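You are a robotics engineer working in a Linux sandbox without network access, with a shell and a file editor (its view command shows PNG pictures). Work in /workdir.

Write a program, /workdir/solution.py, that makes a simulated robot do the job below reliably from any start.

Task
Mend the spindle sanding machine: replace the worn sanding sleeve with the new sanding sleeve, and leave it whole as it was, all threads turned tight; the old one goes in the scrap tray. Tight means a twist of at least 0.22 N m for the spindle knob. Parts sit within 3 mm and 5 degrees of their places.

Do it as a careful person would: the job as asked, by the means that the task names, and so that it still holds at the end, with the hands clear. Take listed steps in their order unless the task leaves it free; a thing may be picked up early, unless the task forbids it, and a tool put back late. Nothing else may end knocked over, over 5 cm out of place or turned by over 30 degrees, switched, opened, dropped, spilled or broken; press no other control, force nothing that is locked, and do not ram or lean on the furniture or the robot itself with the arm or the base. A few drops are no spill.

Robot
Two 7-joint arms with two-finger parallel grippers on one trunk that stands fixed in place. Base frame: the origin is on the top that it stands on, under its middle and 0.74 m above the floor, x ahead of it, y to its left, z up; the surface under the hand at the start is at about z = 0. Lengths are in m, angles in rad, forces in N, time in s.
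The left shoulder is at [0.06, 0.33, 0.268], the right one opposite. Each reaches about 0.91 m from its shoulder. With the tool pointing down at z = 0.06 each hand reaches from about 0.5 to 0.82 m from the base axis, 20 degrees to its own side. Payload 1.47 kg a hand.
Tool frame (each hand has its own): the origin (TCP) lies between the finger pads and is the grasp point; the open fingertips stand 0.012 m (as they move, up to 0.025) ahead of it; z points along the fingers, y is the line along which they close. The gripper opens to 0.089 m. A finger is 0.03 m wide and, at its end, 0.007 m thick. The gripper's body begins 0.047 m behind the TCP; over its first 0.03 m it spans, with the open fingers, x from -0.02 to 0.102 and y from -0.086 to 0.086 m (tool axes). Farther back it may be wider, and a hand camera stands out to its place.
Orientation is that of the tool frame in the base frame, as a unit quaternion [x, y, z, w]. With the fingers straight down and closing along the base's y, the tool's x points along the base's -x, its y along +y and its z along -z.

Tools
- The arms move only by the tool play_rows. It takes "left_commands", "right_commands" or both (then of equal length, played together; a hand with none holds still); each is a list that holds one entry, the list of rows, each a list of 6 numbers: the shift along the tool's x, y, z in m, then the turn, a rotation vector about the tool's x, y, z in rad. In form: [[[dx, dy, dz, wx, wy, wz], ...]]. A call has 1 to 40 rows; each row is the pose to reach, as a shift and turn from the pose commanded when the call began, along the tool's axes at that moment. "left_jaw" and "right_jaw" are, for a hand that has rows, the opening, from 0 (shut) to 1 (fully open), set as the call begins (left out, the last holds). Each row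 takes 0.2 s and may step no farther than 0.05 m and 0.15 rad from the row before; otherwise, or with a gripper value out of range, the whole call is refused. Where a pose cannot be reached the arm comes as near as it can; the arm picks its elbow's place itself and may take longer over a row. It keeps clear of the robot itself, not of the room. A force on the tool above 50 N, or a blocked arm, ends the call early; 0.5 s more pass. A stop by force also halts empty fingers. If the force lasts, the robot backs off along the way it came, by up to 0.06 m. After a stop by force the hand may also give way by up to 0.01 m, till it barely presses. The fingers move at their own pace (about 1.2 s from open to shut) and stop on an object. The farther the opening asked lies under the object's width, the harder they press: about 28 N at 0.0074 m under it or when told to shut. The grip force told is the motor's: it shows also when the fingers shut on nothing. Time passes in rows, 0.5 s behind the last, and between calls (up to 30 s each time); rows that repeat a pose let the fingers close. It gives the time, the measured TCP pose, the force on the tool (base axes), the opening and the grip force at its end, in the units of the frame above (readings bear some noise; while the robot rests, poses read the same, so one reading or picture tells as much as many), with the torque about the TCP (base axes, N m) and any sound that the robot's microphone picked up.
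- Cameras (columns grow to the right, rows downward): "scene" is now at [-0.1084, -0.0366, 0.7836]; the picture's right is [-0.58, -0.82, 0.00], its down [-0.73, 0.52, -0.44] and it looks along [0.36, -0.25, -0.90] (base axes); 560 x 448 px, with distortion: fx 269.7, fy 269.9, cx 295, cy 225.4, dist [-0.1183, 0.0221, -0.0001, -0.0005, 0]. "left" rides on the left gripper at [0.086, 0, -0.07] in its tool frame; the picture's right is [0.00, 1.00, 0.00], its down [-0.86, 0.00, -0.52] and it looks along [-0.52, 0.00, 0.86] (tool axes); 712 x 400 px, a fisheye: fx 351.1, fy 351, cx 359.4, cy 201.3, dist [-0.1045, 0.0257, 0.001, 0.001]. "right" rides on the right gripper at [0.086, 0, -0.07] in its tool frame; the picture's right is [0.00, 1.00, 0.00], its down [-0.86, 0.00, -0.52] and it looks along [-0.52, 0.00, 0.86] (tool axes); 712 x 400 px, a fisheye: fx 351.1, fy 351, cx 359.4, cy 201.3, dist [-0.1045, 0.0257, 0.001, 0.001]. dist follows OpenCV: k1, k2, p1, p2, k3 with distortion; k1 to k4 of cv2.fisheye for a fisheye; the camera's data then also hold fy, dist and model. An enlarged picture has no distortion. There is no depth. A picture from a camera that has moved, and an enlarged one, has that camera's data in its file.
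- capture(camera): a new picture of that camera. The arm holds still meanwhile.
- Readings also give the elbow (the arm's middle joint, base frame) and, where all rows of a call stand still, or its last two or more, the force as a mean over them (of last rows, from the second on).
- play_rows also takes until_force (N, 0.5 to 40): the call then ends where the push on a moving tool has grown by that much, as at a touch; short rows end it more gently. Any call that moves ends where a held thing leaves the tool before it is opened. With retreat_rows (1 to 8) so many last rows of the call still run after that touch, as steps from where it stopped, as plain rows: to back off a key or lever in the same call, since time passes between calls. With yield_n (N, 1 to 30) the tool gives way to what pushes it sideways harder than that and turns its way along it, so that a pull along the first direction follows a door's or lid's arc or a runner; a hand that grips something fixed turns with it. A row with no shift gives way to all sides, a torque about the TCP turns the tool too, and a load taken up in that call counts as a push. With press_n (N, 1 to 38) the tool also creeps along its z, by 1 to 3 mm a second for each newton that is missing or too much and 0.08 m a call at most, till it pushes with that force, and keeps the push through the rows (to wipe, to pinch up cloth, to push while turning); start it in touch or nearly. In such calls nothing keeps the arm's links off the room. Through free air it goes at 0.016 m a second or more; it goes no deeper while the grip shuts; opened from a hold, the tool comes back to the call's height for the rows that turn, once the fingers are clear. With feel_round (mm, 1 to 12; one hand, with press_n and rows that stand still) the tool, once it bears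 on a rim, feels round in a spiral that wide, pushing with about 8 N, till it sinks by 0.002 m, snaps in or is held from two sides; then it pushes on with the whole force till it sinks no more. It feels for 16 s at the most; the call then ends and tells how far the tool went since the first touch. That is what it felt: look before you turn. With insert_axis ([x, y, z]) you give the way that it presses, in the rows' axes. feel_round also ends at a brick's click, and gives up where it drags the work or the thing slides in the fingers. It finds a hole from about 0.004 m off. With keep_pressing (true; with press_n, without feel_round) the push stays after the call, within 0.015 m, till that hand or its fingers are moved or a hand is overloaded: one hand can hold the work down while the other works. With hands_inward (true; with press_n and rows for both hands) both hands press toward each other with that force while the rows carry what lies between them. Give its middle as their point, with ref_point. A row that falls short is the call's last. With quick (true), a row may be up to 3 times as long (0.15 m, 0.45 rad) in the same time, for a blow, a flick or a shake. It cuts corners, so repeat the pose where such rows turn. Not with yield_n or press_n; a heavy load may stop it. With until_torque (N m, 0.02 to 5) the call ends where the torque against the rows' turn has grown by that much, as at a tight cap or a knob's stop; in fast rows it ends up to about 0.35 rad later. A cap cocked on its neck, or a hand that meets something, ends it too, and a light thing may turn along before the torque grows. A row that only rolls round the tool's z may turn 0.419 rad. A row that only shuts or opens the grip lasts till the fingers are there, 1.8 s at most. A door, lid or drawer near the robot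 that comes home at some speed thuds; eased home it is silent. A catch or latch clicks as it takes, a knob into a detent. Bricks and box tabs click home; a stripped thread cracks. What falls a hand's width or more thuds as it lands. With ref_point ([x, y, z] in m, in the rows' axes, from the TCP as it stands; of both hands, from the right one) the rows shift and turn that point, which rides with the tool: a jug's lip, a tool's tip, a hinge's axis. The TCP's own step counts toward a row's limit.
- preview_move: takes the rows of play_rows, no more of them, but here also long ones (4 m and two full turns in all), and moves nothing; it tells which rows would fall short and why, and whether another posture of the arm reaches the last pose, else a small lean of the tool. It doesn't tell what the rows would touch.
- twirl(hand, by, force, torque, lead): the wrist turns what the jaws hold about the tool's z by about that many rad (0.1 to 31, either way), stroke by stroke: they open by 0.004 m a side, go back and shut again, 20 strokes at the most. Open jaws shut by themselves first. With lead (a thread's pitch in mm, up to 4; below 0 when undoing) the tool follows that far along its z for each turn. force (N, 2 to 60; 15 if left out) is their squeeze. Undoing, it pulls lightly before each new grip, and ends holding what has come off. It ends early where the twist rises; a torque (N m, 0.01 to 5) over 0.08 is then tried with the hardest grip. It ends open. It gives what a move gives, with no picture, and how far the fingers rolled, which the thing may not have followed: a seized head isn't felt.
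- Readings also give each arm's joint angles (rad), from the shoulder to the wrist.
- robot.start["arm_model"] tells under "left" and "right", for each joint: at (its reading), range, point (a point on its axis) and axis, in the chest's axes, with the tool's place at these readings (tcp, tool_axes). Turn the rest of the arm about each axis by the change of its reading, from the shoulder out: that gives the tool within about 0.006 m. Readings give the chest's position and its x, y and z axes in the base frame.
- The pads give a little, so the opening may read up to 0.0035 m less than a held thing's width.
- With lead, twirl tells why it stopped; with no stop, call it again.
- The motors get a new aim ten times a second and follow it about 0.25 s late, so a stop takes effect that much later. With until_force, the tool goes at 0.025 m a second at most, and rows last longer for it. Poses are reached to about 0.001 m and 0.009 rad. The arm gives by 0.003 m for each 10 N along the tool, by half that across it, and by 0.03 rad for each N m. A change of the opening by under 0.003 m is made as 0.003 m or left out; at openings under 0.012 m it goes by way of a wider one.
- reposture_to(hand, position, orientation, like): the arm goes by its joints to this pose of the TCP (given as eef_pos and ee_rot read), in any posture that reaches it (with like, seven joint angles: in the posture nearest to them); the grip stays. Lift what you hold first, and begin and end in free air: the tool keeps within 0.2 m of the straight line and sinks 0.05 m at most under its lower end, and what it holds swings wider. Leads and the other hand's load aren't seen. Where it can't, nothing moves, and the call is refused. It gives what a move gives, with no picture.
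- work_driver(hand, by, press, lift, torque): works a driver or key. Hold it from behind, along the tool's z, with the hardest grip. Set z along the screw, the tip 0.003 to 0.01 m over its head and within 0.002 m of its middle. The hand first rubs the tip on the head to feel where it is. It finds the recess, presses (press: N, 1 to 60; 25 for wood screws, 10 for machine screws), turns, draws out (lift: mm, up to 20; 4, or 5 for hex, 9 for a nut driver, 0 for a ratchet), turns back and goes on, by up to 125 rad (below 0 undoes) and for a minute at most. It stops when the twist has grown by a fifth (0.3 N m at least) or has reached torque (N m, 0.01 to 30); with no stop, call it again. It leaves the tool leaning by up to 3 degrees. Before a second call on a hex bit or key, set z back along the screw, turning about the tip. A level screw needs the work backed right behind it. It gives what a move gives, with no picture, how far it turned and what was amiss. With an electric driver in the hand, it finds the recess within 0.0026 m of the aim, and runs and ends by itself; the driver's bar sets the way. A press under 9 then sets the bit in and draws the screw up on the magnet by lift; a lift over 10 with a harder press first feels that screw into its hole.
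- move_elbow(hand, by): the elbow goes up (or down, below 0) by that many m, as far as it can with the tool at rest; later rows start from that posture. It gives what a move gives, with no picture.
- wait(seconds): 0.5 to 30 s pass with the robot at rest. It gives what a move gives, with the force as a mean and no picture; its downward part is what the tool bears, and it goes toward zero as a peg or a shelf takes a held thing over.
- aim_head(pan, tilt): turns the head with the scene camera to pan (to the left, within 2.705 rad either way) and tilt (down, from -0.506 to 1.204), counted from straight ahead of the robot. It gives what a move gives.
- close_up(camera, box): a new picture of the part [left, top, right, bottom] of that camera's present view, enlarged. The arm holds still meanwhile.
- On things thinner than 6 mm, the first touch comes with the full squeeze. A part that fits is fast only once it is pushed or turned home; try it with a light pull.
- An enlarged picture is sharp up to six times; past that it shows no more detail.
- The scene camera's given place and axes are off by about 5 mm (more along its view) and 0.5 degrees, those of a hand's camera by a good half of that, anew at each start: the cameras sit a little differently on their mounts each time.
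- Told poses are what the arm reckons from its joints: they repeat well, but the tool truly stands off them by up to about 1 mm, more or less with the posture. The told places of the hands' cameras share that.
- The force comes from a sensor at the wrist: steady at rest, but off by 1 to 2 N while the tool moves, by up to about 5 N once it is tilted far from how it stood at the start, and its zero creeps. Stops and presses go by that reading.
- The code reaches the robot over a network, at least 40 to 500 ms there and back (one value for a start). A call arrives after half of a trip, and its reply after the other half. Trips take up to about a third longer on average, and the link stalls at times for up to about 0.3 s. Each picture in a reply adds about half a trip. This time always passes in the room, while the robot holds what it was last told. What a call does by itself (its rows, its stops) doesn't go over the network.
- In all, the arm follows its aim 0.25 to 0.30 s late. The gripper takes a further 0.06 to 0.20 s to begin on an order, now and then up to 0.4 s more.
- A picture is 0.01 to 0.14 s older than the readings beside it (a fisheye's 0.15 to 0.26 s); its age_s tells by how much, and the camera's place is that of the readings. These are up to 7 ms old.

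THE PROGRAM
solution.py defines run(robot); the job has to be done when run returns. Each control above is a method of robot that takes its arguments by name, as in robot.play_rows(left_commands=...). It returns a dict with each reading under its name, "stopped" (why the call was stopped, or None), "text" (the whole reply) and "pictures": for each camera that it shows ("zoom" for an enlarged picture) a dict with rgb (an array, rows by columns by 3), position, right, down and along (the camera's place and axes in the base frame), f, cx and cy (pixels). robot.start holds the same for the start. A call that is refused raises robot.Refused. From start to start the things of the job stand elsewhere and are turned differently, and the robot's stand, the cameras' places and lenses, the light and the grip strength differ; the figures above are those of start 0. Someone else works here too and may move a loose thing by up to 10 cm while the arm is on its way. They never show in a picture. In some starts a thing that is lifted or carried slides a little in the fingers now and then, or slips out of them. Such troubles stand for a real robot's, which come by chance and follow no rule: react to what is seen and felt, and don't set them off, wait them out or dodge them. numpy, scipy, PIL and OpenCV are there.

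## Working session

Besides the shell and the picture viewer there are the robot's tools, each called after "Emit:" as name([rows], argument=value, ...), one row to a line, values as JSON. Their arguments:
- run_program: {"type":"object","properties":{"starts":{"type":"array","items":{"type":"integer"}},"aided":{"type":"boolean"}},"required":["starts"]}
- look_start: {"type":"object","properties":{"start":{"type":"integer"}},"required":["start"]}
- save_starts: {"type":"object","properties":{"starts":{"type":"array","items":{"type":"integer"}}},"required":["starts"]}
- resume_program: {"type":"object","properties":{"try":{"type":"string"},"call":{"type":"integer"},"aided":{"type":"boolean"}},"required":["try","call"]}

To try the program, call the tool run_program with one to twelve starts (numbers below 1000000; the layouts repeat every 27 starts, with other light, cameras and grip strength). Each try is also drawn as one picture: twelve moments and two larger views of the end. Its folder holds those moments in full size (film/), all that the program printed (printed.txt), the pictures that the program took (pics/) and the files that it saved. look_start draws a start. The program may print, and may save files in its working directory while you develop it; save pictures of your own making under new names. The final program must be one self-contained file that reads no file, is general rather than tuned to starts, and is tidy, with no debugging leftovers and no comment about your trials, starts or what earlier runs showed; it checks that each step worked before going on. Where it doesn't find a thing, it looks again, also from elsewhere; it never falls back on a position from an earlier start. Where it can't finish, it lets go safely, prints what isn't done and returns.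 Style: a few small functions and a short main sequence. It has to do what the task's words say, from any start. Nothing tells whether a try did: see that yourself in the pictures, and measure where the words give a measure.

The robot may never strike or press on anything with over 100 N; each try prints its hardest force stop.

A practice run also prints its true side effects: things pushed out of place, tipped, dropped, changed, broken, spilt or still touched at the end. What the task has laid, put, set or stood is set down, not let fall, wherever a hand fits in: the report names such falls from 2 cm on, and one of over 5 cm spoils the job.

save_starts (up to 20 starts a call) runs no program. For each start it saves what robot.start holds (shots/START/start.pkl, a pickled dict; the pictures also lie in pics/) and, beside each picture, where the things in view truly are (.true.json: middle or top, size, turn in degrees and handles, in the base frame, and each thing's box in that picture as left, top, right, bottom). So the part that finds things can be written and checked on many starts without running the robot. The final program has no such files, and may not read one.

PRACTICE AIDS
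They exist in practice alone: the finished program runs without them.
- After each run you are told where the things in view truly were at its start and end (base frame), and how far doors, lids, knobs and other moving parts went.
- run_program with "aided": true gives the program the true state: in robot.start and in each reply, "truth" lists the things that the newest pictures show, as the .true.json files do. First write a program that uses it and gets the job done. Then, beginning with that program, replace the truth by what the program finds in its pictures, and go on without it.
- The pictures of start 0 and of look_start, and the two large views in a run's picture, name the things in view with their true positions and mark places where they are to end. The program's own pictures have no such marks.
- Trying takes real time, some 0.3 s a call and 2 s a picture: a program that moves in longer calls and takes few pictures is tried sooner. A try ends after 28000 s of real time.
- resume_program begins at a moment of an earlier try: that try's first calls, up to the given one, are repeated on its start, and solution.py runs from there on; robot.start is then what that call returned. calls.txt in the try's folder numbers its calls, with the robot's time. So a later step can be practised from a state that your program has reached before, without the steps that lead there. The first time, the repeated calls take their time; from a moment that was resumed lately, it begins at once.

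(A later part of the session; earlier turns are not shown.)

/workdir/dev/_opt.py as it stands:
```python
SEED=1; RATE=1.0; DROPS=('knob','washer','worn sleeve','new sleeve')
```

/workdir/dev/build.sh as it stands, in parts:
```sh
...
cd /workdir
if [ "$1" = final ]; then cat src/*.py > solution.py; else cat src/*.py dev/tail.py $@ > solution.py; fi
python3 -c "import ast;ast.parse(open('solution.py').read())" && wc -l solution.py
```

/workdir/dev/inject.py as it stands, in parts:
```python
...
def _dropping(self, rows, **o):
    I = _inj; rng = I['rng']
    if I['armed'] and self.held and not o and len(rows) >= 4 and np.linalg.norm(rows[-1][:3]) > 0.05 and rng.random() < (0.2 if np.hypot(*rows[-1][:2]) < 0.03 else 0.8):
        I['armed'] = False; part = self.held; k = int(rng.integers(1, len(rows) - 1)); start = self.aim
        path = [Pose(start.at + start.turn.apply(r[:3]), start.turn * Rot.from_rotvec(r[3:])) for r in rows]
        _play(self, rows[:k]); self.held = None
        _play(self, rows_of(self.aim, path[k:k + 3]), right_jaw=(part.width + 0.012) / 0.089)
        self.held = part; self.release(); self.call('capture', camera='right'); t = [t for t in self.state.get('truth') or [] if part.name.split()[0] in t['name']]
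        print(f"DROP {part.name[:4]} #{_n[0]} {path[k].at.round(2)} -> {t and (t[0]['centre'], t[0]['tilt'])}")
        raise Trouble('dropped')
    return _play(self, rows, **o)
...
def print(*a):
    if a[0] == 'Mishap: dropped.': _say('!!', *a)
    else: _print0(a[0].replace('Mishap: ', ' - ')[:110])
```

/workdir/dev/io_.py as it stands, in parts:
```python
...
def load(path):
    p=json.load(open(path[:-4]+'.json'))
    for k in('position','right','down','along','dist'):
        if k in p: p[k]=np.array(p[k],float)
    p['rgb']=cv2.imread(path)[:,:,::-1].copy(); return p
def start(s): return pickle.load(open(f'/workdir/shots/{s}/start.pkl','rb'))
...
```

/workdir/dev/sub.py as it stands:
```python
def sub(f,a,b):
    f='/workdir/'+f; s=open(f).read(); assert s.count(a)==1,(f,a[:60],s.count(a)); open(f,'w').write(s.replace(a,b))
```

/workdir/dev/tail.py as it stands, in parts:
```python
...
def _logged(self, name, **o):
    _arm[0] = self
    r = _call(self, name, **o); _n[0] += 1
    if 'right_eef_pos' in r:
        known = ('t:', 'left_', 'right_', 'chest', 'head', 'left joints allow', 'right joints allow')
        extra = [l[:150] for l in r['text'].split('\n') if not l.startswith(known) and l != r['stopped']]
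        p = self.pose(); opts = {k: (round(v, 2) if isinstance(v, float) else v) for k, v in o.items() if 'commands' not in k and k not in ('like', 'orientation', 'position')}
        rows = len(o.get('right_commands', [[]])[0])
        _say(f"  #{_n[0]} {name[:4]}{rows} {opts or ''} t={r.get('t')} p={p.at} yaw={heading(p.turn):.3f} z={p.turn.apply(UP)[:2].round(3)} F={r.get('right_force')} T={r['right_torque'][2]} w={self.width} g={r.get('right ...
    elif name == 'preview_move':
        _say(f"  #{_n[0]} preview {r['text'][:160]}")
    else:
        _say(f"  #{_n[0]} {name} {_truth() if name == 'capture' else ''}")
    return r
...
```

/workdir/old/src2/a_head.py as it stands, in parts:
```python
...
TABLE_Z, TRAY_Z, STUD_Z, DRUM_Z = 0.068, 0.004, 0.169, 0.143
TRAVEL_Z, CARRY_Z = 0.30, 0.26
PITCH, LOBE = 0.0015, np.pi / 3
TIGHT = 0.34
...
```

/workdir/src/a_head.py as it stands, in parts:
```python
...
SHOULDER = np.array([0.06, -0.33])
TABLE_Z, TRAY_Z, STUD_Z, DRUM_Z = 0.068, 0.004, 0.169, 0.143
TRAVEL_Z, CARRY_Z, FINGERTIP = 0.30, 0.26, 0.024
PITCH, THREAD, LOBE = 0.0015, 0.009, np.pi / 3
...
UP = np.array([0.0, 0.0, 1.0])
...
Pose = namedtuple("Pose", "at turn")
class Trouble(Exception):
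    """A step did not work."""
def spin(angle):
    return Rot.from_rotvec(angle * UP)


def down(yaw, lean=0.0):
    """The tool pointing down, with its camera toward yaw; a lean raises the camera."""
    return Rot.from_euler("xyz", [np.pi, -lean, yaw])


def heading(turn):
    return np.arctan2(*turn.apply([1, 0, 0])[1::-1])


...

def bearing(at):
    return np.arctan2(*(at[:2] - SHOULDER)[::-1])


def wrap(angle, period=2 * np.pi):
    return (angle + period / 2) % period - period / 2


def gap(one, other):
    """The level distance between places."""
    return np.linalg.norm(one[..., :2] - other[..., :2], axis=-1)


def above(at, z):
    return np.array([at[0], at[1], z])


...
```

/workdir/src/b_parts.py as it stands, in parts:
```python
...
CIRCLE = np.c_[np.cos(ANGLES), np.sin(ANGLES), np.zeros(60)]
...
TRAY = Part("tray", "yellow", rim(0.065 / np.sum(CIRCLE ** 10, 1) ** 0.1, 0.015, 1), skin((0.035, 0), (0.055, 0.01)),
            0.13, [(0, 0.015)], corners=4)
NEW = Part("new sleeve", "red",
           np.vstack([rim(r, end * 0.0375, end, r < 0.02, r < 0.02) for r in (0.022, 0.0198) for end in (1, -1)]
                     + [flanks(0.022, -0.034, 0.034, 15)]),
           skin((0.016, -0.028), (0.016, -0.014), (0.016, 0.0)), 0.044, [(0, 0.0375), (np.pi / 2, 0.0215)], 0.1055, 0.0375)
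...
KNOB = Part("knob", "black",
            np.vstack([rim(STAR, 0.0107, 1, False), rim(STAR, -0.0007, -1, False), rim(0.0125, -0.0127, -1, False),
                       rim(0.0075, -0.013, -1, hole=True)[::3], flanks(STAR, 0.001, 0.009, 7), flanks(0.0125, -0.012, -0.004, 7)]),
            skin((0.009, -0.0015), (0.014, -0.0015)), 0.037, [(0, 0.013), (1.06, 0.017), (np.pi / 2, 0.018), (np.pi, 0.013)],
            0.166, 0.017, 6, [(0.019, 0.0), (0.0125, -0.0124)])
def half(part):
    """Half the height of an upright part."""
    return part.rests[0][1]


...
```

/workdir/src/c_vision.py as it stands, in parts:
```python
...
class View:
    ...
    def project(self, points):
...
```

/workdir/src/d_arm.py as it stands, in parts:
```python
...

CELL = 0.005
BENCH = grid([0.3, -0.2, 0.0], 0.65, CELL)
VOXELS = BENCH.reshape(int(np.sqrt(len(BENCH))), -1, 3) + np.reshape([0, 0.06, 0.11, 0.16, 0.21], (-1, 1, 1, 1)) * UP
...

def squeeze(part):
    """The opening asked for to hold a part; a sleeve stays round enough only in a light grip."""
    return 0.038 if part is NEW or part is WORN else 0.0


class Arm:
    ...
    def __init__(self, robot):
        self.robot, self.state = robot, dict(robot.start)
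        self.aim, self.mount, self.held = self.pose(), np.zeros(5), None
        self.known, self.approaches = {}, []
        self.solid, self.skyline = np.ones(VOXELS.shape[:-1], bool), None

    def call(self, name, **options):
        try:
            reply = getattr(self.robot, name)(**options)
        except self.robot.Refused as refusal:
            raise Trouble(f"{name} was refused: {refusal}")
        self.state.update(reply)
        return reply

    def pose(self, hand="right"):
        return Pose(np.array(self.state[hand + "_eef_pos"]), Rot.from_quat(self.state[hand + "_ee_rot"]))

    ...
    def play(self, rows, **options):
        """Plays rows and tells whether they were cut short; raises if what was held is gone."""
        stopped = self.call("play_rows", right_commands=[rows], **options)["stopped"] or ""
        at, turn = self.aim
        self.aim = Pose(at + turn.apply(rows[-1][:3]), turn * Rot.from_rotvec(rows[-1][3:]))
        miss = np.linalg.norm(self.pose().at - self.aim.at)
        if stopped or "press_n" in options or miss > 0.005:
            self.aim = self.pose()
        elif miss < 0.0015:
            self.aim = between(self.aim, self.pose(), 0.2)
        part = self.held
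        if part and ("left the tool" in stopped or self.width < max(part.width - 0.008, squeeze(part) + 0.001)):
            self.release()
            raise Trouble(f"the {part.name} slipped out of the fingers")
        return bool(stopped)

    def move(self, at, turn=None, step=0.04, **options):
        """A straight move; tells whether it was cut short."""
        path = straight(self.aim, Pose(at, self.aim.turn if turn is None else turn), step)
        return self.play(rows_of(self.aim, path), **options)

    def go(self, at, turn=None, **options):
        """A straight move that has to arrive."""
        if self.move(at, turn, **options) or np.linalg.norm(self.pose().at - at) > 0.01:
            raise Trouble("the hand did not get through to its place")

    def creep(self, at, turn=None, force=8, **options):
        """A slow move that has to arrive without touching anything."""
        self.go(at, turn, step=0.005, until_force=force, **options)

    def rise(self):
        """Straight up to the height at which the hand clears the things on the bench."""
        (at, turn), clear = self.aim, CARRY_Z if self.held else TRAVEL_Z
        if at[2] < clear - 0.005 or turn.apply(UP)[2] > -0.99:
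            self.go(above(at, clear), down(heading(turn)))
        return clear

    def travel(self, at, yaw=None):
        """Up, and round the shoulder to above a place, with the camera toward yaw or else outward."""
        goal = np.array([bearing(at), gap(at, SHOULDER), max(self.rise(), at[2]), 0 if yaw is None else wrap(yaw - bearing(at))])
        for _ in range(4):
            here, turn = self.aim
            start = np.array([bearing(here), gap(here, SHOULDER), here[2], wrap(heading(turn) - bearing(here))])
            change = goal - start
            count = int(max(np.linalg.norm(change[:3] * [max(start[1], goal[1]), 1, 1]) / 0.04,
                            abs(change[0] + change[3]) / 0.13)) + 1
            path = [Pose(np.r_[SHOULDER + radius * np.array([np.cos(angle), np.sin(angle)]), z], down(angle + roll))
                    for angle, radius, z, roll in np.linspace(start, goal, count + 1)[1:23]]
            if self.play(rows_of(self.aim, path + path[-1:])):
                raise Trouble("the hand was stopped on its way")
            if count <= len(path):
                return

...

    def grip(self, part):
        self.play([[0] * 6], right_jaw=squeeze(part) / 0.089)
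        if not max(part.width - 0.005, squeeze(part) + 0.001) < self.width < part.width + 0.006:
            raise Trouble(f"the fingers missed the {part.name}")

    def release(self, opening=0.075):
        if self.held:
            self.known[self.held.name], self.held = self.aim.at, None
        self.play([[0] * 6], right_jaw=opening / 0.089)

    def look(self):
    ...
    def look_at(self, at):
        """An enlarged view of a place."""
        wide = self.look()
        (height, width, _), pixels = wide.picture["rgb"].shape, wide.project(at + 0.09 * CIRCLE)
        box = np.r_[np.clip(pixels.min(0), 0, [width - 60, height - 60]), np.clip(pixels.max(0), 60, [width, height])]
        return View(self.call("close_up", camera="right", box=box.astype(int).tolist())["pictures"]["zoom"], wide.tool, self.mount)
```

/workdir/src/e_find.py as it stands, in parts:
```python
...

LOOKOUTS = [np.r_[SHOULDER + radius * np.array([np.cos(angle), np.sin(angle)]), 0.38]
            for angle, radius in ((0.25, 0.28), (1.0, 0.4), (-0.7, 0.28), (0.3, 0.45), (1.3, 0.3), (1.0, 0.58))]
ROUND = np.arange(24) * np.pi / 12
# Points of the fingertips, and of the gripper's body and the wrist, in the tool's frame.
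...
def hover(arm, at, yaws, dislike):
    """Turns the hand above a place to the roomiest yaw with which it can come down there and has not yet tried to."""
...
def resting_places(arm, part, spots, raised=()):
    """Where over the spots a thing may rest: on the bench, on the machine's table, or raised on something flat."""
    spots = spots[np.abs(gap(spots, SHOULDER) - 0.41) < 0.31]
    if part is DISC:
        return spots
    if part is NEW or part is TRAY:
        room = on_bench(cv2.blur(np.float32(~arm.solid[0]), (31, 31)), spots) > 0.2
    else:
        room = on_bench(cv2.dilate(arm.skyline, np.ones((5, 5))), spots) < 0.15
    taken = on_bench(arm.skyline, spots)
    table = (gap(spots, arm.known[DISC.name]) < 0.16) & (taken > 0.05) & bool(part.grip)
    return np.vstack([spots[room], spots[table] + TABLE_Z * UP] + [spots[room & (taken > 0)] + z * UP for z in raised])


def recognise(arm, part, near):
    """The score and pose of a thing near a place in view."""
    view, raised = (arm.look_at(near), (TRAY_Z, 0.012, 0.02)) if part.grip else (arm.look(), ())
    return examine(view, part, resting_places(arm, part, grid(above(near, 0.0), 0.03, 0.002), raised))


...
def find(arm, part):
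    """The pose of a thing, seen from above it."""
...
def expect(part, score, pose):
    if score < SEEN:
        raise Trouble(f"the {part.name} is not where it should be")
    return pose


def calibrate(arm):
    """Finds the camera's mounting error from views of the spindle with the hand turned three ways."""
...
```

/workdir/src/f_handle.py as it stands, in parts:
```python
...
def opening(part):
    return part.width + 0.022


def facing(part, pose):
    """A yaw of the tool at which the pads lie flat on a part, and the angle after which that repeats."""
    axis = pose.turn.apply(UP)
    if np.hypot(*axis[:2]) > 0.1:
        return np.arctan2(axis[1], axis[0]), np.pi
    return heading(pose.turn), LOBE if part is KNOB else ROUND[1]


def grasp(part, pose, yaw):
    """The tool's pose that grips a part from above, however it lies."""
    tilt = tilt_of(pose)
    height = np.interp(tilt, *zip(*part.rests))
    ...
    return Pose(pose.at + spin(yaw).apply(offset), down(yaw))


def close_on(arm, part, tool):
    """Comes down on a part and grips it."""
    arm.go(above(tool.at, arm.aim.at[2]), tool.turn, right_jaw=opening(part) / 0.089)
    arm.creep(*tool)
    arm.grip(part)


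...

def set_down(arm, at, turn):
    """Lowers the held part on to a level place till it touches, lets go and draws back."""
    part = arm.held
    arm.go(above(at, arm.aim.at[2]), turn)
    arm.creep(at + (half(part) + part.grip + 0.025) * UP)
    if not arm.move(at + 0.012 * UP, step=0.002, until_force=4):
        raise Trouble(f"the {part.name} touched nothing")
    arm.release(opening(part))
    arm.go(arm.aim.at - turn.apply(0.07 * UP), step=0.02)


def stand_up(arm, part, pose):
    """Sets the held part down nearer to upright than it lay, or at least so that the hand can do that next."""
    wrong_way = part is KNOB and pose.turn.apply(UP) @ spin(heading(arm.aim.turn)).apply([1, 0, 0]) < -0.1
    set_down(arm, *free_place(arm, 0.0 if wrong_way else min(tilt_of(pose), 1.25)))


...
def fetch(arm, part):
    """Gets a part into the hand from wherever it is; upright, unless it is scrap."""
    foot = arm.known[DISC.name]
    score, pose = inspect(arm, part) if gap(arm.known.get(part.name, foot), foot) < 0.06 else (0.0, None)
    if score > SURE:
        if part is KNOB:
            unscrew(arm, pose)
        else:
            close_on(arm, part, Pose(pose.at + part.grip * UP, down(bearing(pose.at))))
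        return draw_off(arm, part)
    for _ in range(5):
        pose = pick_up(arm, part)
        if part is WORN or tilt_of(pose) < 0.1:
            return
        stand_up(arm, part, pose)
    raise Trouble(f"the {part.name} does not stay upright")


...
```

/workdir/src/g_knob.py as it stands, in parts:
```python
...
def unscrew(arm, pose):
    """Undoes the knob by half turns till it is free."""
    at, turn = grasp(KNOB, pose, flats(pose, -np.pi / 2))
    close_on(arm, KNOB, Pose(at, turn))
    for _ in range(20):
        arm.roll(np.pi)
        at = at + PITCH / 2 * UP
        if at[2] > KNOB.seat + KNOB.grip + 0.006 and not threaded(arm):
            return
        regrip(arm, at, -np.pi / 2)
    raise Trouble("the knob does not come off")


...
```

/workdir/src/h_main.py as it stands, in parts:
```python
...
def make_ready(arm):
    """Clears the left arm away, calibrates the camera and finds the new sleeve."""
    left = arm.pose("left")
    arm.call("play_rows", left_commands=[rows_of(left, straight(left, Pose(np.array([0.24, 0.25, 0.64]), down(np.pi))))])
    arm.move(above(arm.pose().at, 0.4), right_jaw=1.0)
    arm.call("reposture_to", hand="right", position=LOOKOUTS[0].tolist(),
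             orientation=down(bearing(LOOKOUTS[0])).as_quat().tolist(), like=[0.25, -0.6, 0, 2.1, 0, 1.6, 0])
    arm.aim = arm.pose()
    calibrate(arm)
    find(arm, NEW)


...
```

View /workdir/runs/052_start6/film.png

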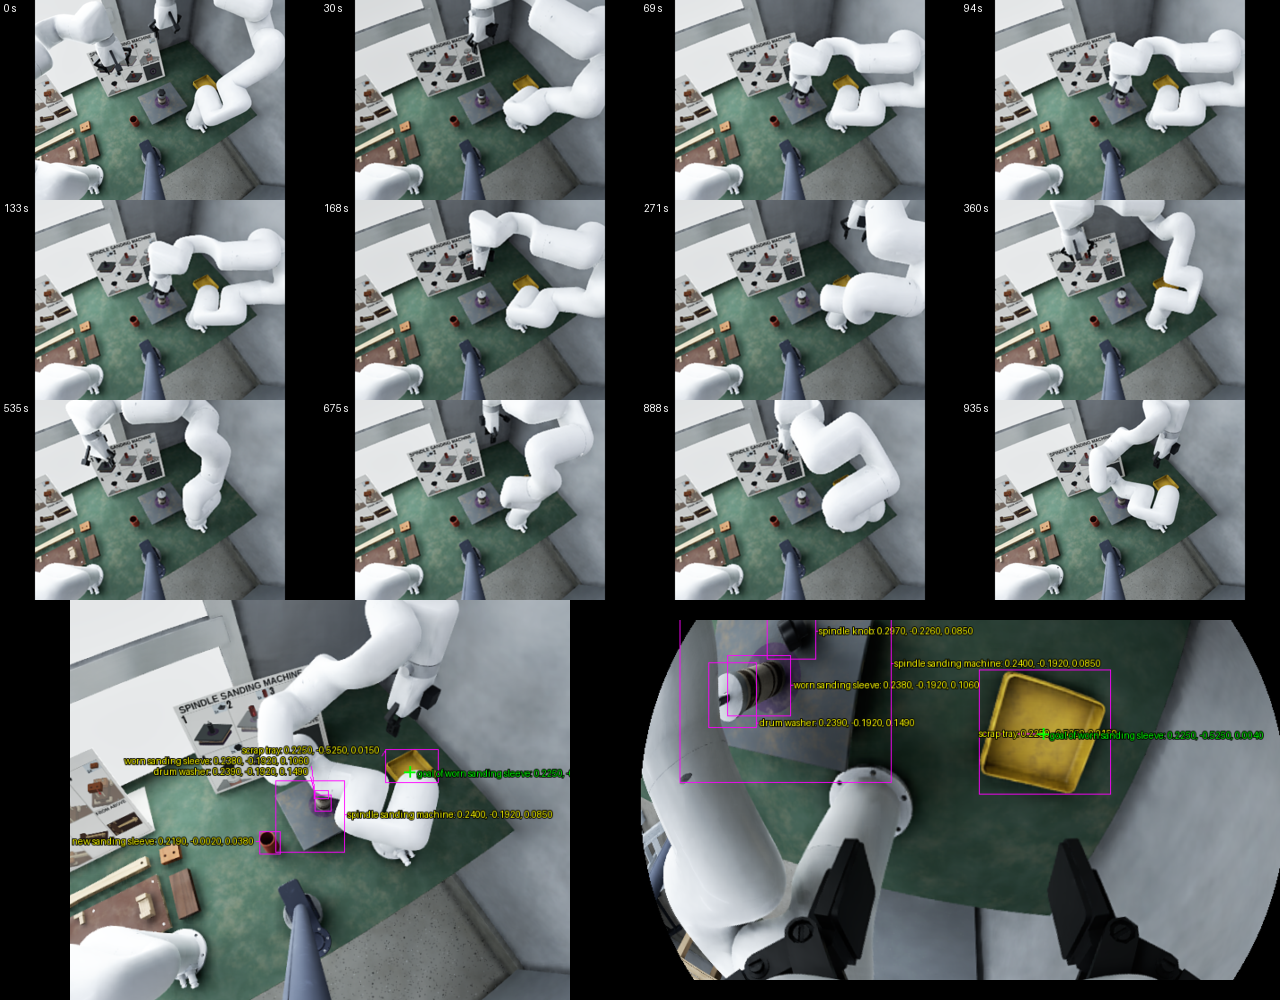

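```bash
cd /workdir; python3 - <<'E'
import sys; sys.path.insert(0,'dev')
from sub import sub
D='src/d_arm.py'
sub(D,'''        self.aim, self.mount, self.held = self.pose(), np.zeros(5), None
''','''        self.aim, self.mount, self.held, self.gripped = self.pose(), np.zeros(5), None, 0.0
''')
sub(D,'''self.width < max(part.width - 0.008, squeeze(part) + 0.001)):''','''self.width < max(self.gripped - 0.008, squeeze(part) + 0.001)):''')
sub(D,'''    def travel(self, at, yaw=None):
        """Up, and round the shoulder to above a place, with the camera toward yaw or else outward."""
''','''    def unwind(self, at):
        """Goes high above a place by the joints, into the posture with the elbow up."""
        self.move(above(self.aim.at, 0.4))
        self.call("reposture_to", hand="right", position=above(at, 0.38).tolist(),
                  orientation=down(bearing(at)).as_quat().tolist(), like=[bearing(at), -0.6, 0, 2.1, 0, 1.6, 0])
        self.aim = self.pose()

    def travel(self, at, yaw=None):
        """Up, and round the shoulder to above a place, with the camera toward yaw or else outward."""
        if not self.held and abs(self.state["right_joint angles"][0] - bearing(self.aim.at)) > 1.5:
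            self.unwind(LOOKOUTS[0])
''')
sub(D,'''    def grip(self, part):
        self.play([[0] * 6], right_jaw=squeeze(part) / 0.089)
        if not max(part.width - 0.005, squeeze(part) + 0.001) < self.width < part.width + 0.006:
            raise Trouble(f"the fingers missed the {part.name}")

    def release(self, opening=0.075):
        if self.held:
            self.known[self.held.name], self.held = self.aim.at, None
        self.play([[0] * 6], right_jaw=opening / 0.089)
''','''    def grip(self, part, width):
        self.play([[0] * 6], right_jaw=squeeze(part) / OPEN)
        self.gripped = self.width
        if self.width < squeeze(part) + 0.001 or abs(self.width - width) > 0.0055:
            raise Trouble(f"the fingers missed the {part.name}")

    def release(self, room=0.022):
        if self.held:
            self.known[self.held.name], self.held = self.aim.at, None
        self.play([[0] * 6], right_jaw=jaw_for(self.width, room))
''')
sub(D,'''def squeeze(part):''','''def jaw_for(width, room=0.022):
    return min((width + room) / OPEN, 1.0)


def squeeze(part):''')
sub(D,'''        (height, width, _), pixels = wide.picture["rgb"].shape, wide.project(at + 0.09 * CIRCLE)
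''','''        height, width, _ = wide.picture["rgb"].shape
        pixels = wide.project(at + np.vstack([0.09 * CIRCLE, 0.045 * CIRCLE + 0.06 * UP]))
''')
sub('src/a_head.py','''TRAVEL_Z, CARRY_Z, FINGERTIP = 0.30, 0.26, 0.024''','''TRAVEL_Z, CARRY_Z, FINGERTIP, OPEN = 0.30, 0.26, 0.024, 0.089''')
E
grep -n "opening\|release(\|\.grip(\|0\.089" src/*.py
```

```text
src/a_head.py:11:TRAVEL_Z, CARRY_Z, FINGERTIP, OPEN = 0.30, 0.26, 0.024, 0.089
src/d_arm.py:29:    """The opening asked for to hold a part; a sleeve stays round enough only in a light grip."""
src/d_arm.py:69:            self.release()
src/d_arm.py:136:    def release(self, room=0.022):
src/f_handle.py:3:def opening(part):
src/f_handle.py:25:    arm.go(above(tool.at, arm.aim.at[2]), tool.turn, right_jaw=opening(part) / 0.089)
src/f_handle.py:27:    arm.grip(part)
src/f_handle.py:37:    arm.creep(grasp(part, pose, yaw).at + 0.065 * UP, right_jaw=opening(part) / 0.089)
src/f_handle.py:54:    arm.release(opening(part))
src/f_handle.py:133:    arm.release(opening(part))
src/g_knob.py:11:    arm.release(0.05)
src/g_knob.py:16:    arm.grip(KNOB)
src/g_knob.py:82:    arm.release(opening(part))
src/h_main.py:29:    arm.release()
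```

```bash
cd /workdir; python3 - <<'E'
import sys; sys.path.insert(0,'dev')
from sub import sub
D='src/d_arm.py'; F='src/f_handle.py'; G='src/g_knob.py'; H='src/h_main.py'; E_='src/e_find.py'
sub(D,'''    def release(self, room=0.022):
        if self.held:
            self.known[self.held.name], self.held = self.aim.at, None
        self.play([[0] * 6], right_jaw=jaw_for(self.width, room))
''','''    def release(self, opening=0.075):
        if self.held:
            self.known[self.held.name], self.held = self.aim.at, None
        self.play([[0] * 6], right_jaw=min(max(opening, self.width) / OPEN, 1.0))
''')
sub(D,'''def jaw_for(width, room=0.022):
    return min((width + room) / OPEN, 1.0)


''','')
sub('src/a_head.py','''TRAVEL_Z, CARRY_Z, FINGERTIP, OPEN = 0.30, 0.26, 0.024, 0.089''','''TRAVEL_Z, CARRY_Z = 0.30, 0.26
FINGERTIP, OPEN, ROOM = 0.024, 0.089, 0.022''')
sub(F,'''def opening(part):
    return part.width + 0.022


''','')
s=open(F).read(); a=s.index('def close_on'); b=s.index('def set_down')
s=s[:a]+'''def close_on(arm, part, tool, width):
    """Comes down on a part and grips it where it is that wide."""
    arm.go(above(tool.at, arm.aim.at[2]), tool.turn, right_jaw=min((width + ROOM) / OPEN, 1.0))
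    arm.creep(*tool)
    arm.grip(part, width)


def pick_up(arm, part):
    """Finds a loose part and grips it, by its ends if its sides are out of reach; gives the pose in which it lay."""
    pose = find(arm, part)
    best, period = facing(part, pose)
    yaws = [yaw for yaw in best + ROUND if not 0.53 < abs(wrap(yaw - best, period)) < 1.5]
    yaw = hover(arm, above(pose.at, grasp(part, pose, best).at[2]), yaws,
                lambda yaw: 0.5 * abs(wrap(yaw - best, period)) + 0.05 * (period > 2 and np.cos(yaw - best) < 0))
    arm.creep(grasp(part, pose, yaw).at + 0.065 * UP, right_jaw=(part.width + ROOM) / OPEN)
    pose = expect(part, *recognise(arm, part, pose.at))
    arm.known[part.name], (best, period) = pose.at, facing(part, pose)
    askew = abs(wrap(yaw - best, period))
    if 0.6 < askew < 1.35:
        raise Trouble(f"the {part.name} lies otherwise than it seemed")
    close_on(arm, part, grasp(part, pose, yaw), part.width if askew < 1 else max(2 * half(part), 0.031))
    arm.held = part
    return pose


'''+s[b:]
open(F,'w').write(s)
sub(F,'''    arm.release(opening(part))
    arm.go(''','''    arm.release(arm.gripped + ROOM)
    arm.go(''')
sub(F,'''    arm.release(opening(part))
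    pose =''','''    arm.release(part.width + ROOM)
    pose =''')
sub(F,'''down(bearing(pose.at))))''','''down(bearing(pose.at))), part.width)''')
sub(F,'''    wrong_way = part is KNOB and pose.turn.apply(UP) @ spin(heading(arm.aim.turn)).apply([1, 0, 0]) < -0.1
''','''    ahead, across, _ = spin(-heading(arm.aim.turn)).apply(pose.turn.apply(UP))
    wrong_way = abs(across) > 0.7 or part is KNOB and ahead < -0.1
''')
sub(G,'arm.grip(KNOB)','arm.grip(KNOB, KNOB.width)')
sub(G,'arm.release(opening(part))','arm.release(part.width + ROOM)')
s=open(G).read().replace('close_on(arm, KNOB, Pose(at, turn))','close_on(arm, KNOB, Pose(at, turn), KNOB.width)'); open(G,'w').write(s)
sub(H,'''    arm.move(above(arm.pose().at, 0.4), right_jaw=1.0)
    arm.call("reposture_to", hand="right", position=LOOKOUTS[0].tolist(),
             orientation=down(bearing(LOOKOUTS[0])).as_quat().tolist(), like=[0.25, -0.6, 0, 2.1, 0, 1.6, 0])
    arm.aim = arm.pose()
    calibrate(arm)
    find(arm, NEW)''','''    arm.unwind()
    calibrate(arm)
    find(arm, TRAY)
    find(arm, NEW)''')
sub(H,'finds the new sleeve','finds the tray and the new sleeve')
sub(D,'''    def unwind(self, at):
        """Goes high above a place by the joints, into the posture with the elbow up."""
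        self.move(above(self.aim.at, 0.4))
        self.call("reposture_to", hand="right", position=above(at, 0.38).tolist(),
                  orientation=down(bearing(at)).as_quat().tolist(), like=[bearing(at), -0.6, 0, 2.1, 0, 1.6, 0])
''','''    def unwind(self):
        """Goes to the first lookout by the joints, into the posture with the elbow up."""
        home = LOOKOUTS[0]
        self.move(above(self.aim.at, 0.4))
        self.call("reposture_to", hand="right", position=home.tolist(),
                  orientation=down(bearing(home)).as_quat().tolist(), like=[bearing(home), -0.6, 0, 2.1, 0, 1.6, 0])
''')
sub(D,'self.unwind(LOOKOUTS[0])','self.unwind()')
L='''LOOKOUTS = [np.r_[SHOULDER + radius * np.array([np.cos(angle), np.sin(angle)]), 0.38]
            for angle, radius in ((0.25, 0.28), (1.0, 0.4), (-0.7, 0.28), (0.3, 0.45), (1.3, 0.3), (1.0, 0.58))]
'''
sub(E_,L,'')
sub(D,'CELL = 0.005\n','''LOOKOUTS = [polar(angle, radius, 0.38)
            for angle, radius in ((0.25, 0.28), (1.0, 0.4), (-0.7, 0.28), (0.3, 0.45), (1.3, 0.3), (1.0, 0.58))]
CELL = 0.005
''')
sub(D,'''[Pose(np.r_[SHOULDER + radius * np.array([np.cos(angle), np.sin(angle)]), z], down(angle + roll))''','''[Pose(polar(angle, radius, z), down(angle + roll))''')
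sub('src/a_head.py','''def bearing(at):
    return np.arctan2(*(at[:2] - SHOULDER)[::-1])
''','''def bearing(at):
    return np.arctan2(at[..., 1] - SHOULDER[1], at[..., 0] - SHOULDER[0])


def polar(angle, radius, z):
    """The place at a bearing and distance from the shoulder."""
    return np.r_[SHOULDER + radius * np.array([np.cos(angle), np.sin(angle)]), z]
''')
sub(E_,'''    spots = spots[np.abs(gap(spots, SHOULDER) - 0.41) < 0.31]''','''    spots = spots[(np.abs(gap(spots, SHOULDER) - 0.42) < 0.3) & (np.abs(bearing(spots)) < 2.0)]''')
sub('dev/tail.py',''' w={self.width} g=''',''' w={self.width} q={np.round(np.array(self.state['right_joint angles'])[:3] - [bearing(p.at), 0, 0], 1).tolist()} e={self.state['right_elbow'][2]:.2f} g=''')
sub('dev/inject.py','(part.width + 0.012) / 0.089','min((self.width + 0.012) / 0.089, 1)')
E
sed -n 1,30p src/f_handle.py; grep -n "right_joint\|right joint" -r runs/052_start6/log.txt | head -2; python3 -c "
import pickle; s=pickle.load(open('/workdir/shots/0/start.pkl','rb')); print([k for k in s])"
```

```text
# ---------------------------------------------------------------- handling parts

def facing(part, pose):
    """A yaw of the tool at which the pads lie flat on a part, and the angle after which that repeats."""
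    axis = pose.turn.apply(UP)
    if np.hypot(*axis[:2]) > 0.1:
        return np.arctan2(axis[1], axis[0]), np.pi
    return heading(pose.turn), LOBE if part is KNOB else ROUND[1]


def grasp(part, pose, yaw):
    """The tool's pose that grips a part from above, however it lies."""
    tilt = tilt_of(pose)
    height = np.interp(tilt, *zip(*part.rests))
    offset = [0.01 * np.sin(tilt), 0, max(part.grip if tilt < 0.1 else 0.004, FINGERTIP - height)]
    return Pose(pose.at + spin(yaw).apply(offset), down(yaw))


def close_on(arm, part, tool, width):
    """Comes down on a part and grips it where it is that wide."""
    arm.go(above(tool.at, arm.aim.at[2]), tool.turn, right_jaw=min((width + ROOM) / OPEN, 1.0))
    arm.creep(*tool)
    arm.grip(part, width)


def pick_up(arm, part):
    """Finds a loose part and grips it, by its ends if its sides are out of reach; gives the pose in which it lay."""
    pose = find(arm, part)
    best, period = facing(part, pose)
    yaws = [yaw for yaw in best + ROUND if not 0.53 < abs(wrap(yaw - best, period)) < 1.5]
['stopped', 'text', 't', 'left_eef_pos', 'left_ee_rot', 'left_force', 'left_torque', 'left_gripper_width', 'left_finger_force', 'left_joint angles', 'left_elbow', 'right_eef_pos', 'right_ee_rot', 'right_force', 'right_torque', 'right_gripper_width', 'right_finger_force', 'right_joint angles', 'right_elbow', 'chest position', 'chest axes', 'head pan, tilt', 'pictures', 'arm_model']
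```

```bash
cd /workdir; python3 - <<'E'
import sys; sys.path.insert(0,'dev')
from sub import sub
D='src/d_arm.py'; F='src/f_handle.py'; E_='src/e_find.py'
sub(D,'abs(self.width - width) > 0.0055:','abs(self.width - width) > (0.0055 if width == part.width else 0.012):')
sub(F,'max(2 * half(part), 0.031)','2 * half(part)')
sub(E_,'(np.abs(bearing(spots)) < 2.0)','(np.abs(bearing(spots) - 0.2) < 2.1)')
sub(D,'self.move(above(self.aim.at, 0.4))','self.move(above(self.aim.at, 0.4), right_jaw=1.0)')
sub(D,'''        if not self.held and abs(''','''        height = max(self.rise(), at[2])
        if not self.held and abs(''')
sub(D,'max(self.rise(), at[2]), 0 if','height, 0 if')
E
sed -n 78,125p src/d_arm.py; echo "SEED=2; RATE=1.0; DROPS=('knob','worn sleeve')" > dev/_opt.py; dev/build.sh dev/_opt.py dev/inject.py; python3 -m pyflakes solution.py 2>/dev/null | head
```

```text
        if self.move(at, turn, **options) or np.linalg.norm(self.pose().at - at) > 0.01:
            raise Trouble("the hand did not get through to its place")

    def creep(self, at, turn=None, force=8, **options):
        """A slow move that has to arrive without touching anything."""
        self.go(at, turn, step=0.005, until_force=force, **options)

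    def rise(self):
        """Straight up to the height at which the hand clears the things on the bench."""
        (at, turn), clear = self.aim, CARRY_Z if self.held else TRAVEL_Z
        if at[2] < clear - 0.005 or turn.apply(UP)[2] > -0.99:
            self.go(above(at, clear), down(heading(turn)))
        return clear

    def unwind(self):
        """Goes to the first lookout by the joints, into the posture with the elbow up."""
        home = LOOKOUTS[0]
        self.move(above(self.aim.at, 0.4), right_jaw=1.0)
        self.call("reposture_to", hand="right", position=home.tolist(),
                  orientation=down(bearing(home)).as_quat().tolist(), like=[bearing(home), -0.6, 0, 2.1, 0, 1.6, 0])
        self.aim = self.pose()

    def travel(self, at, yaw=None):
        """Up, and round the shoulder to above a place, with the camera toward yaw or else outward."""
        height = max(self.rise(), at[2])
        if not self.held and abs(self.state["right_joint angles"][0] - bearing(self.aim.at)) > 1.5:
            self.unwind()
        goal = np.array([bearing(at), gap(at, SHOULDER), height, 0 if yaw is None else wrap(yaw - bearing(at))])
        for _ in range(4):
            here, turn = self.aim
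            start = np.array([bearing(here), gap(here, SHOULDER), here[2], wrap(heading(turn) - bearing(here))])
            change = goal - start
            count = int(max(np.linalg.norm(change[:3] * [max(start[1], goal[1]), 1, 1]) / 0.04,
                            abs(change[0] + change[3]) / 0.13)) + 1
            path = [Pose(polar(angle, radius, z), down(angle + roll))
                    for angle, radius, z, roll in np.linspace(start, goal, count + 1)[1:23]]
            if self.play(rows_of(self.aim, path + path[-1:])):
                raise Trouble("the hand was stopped on its way")
            if count <= len(path):
                return

    def roll(self, angle, step=0.4, **options):
        """Turns the hand about its own axis, anticlockwise from above; tells whether that was cut short."""
        count = int(abs(angle) / step) + 1
        return self.play([[0, 0, 0, 0, 0, -angle * (row + 1) / count] for row in range(count)], **options)

    def reaches(self, at, turn):
        """Whether the tool can come down to a place below it with that turn."""
1042 solution.py
```

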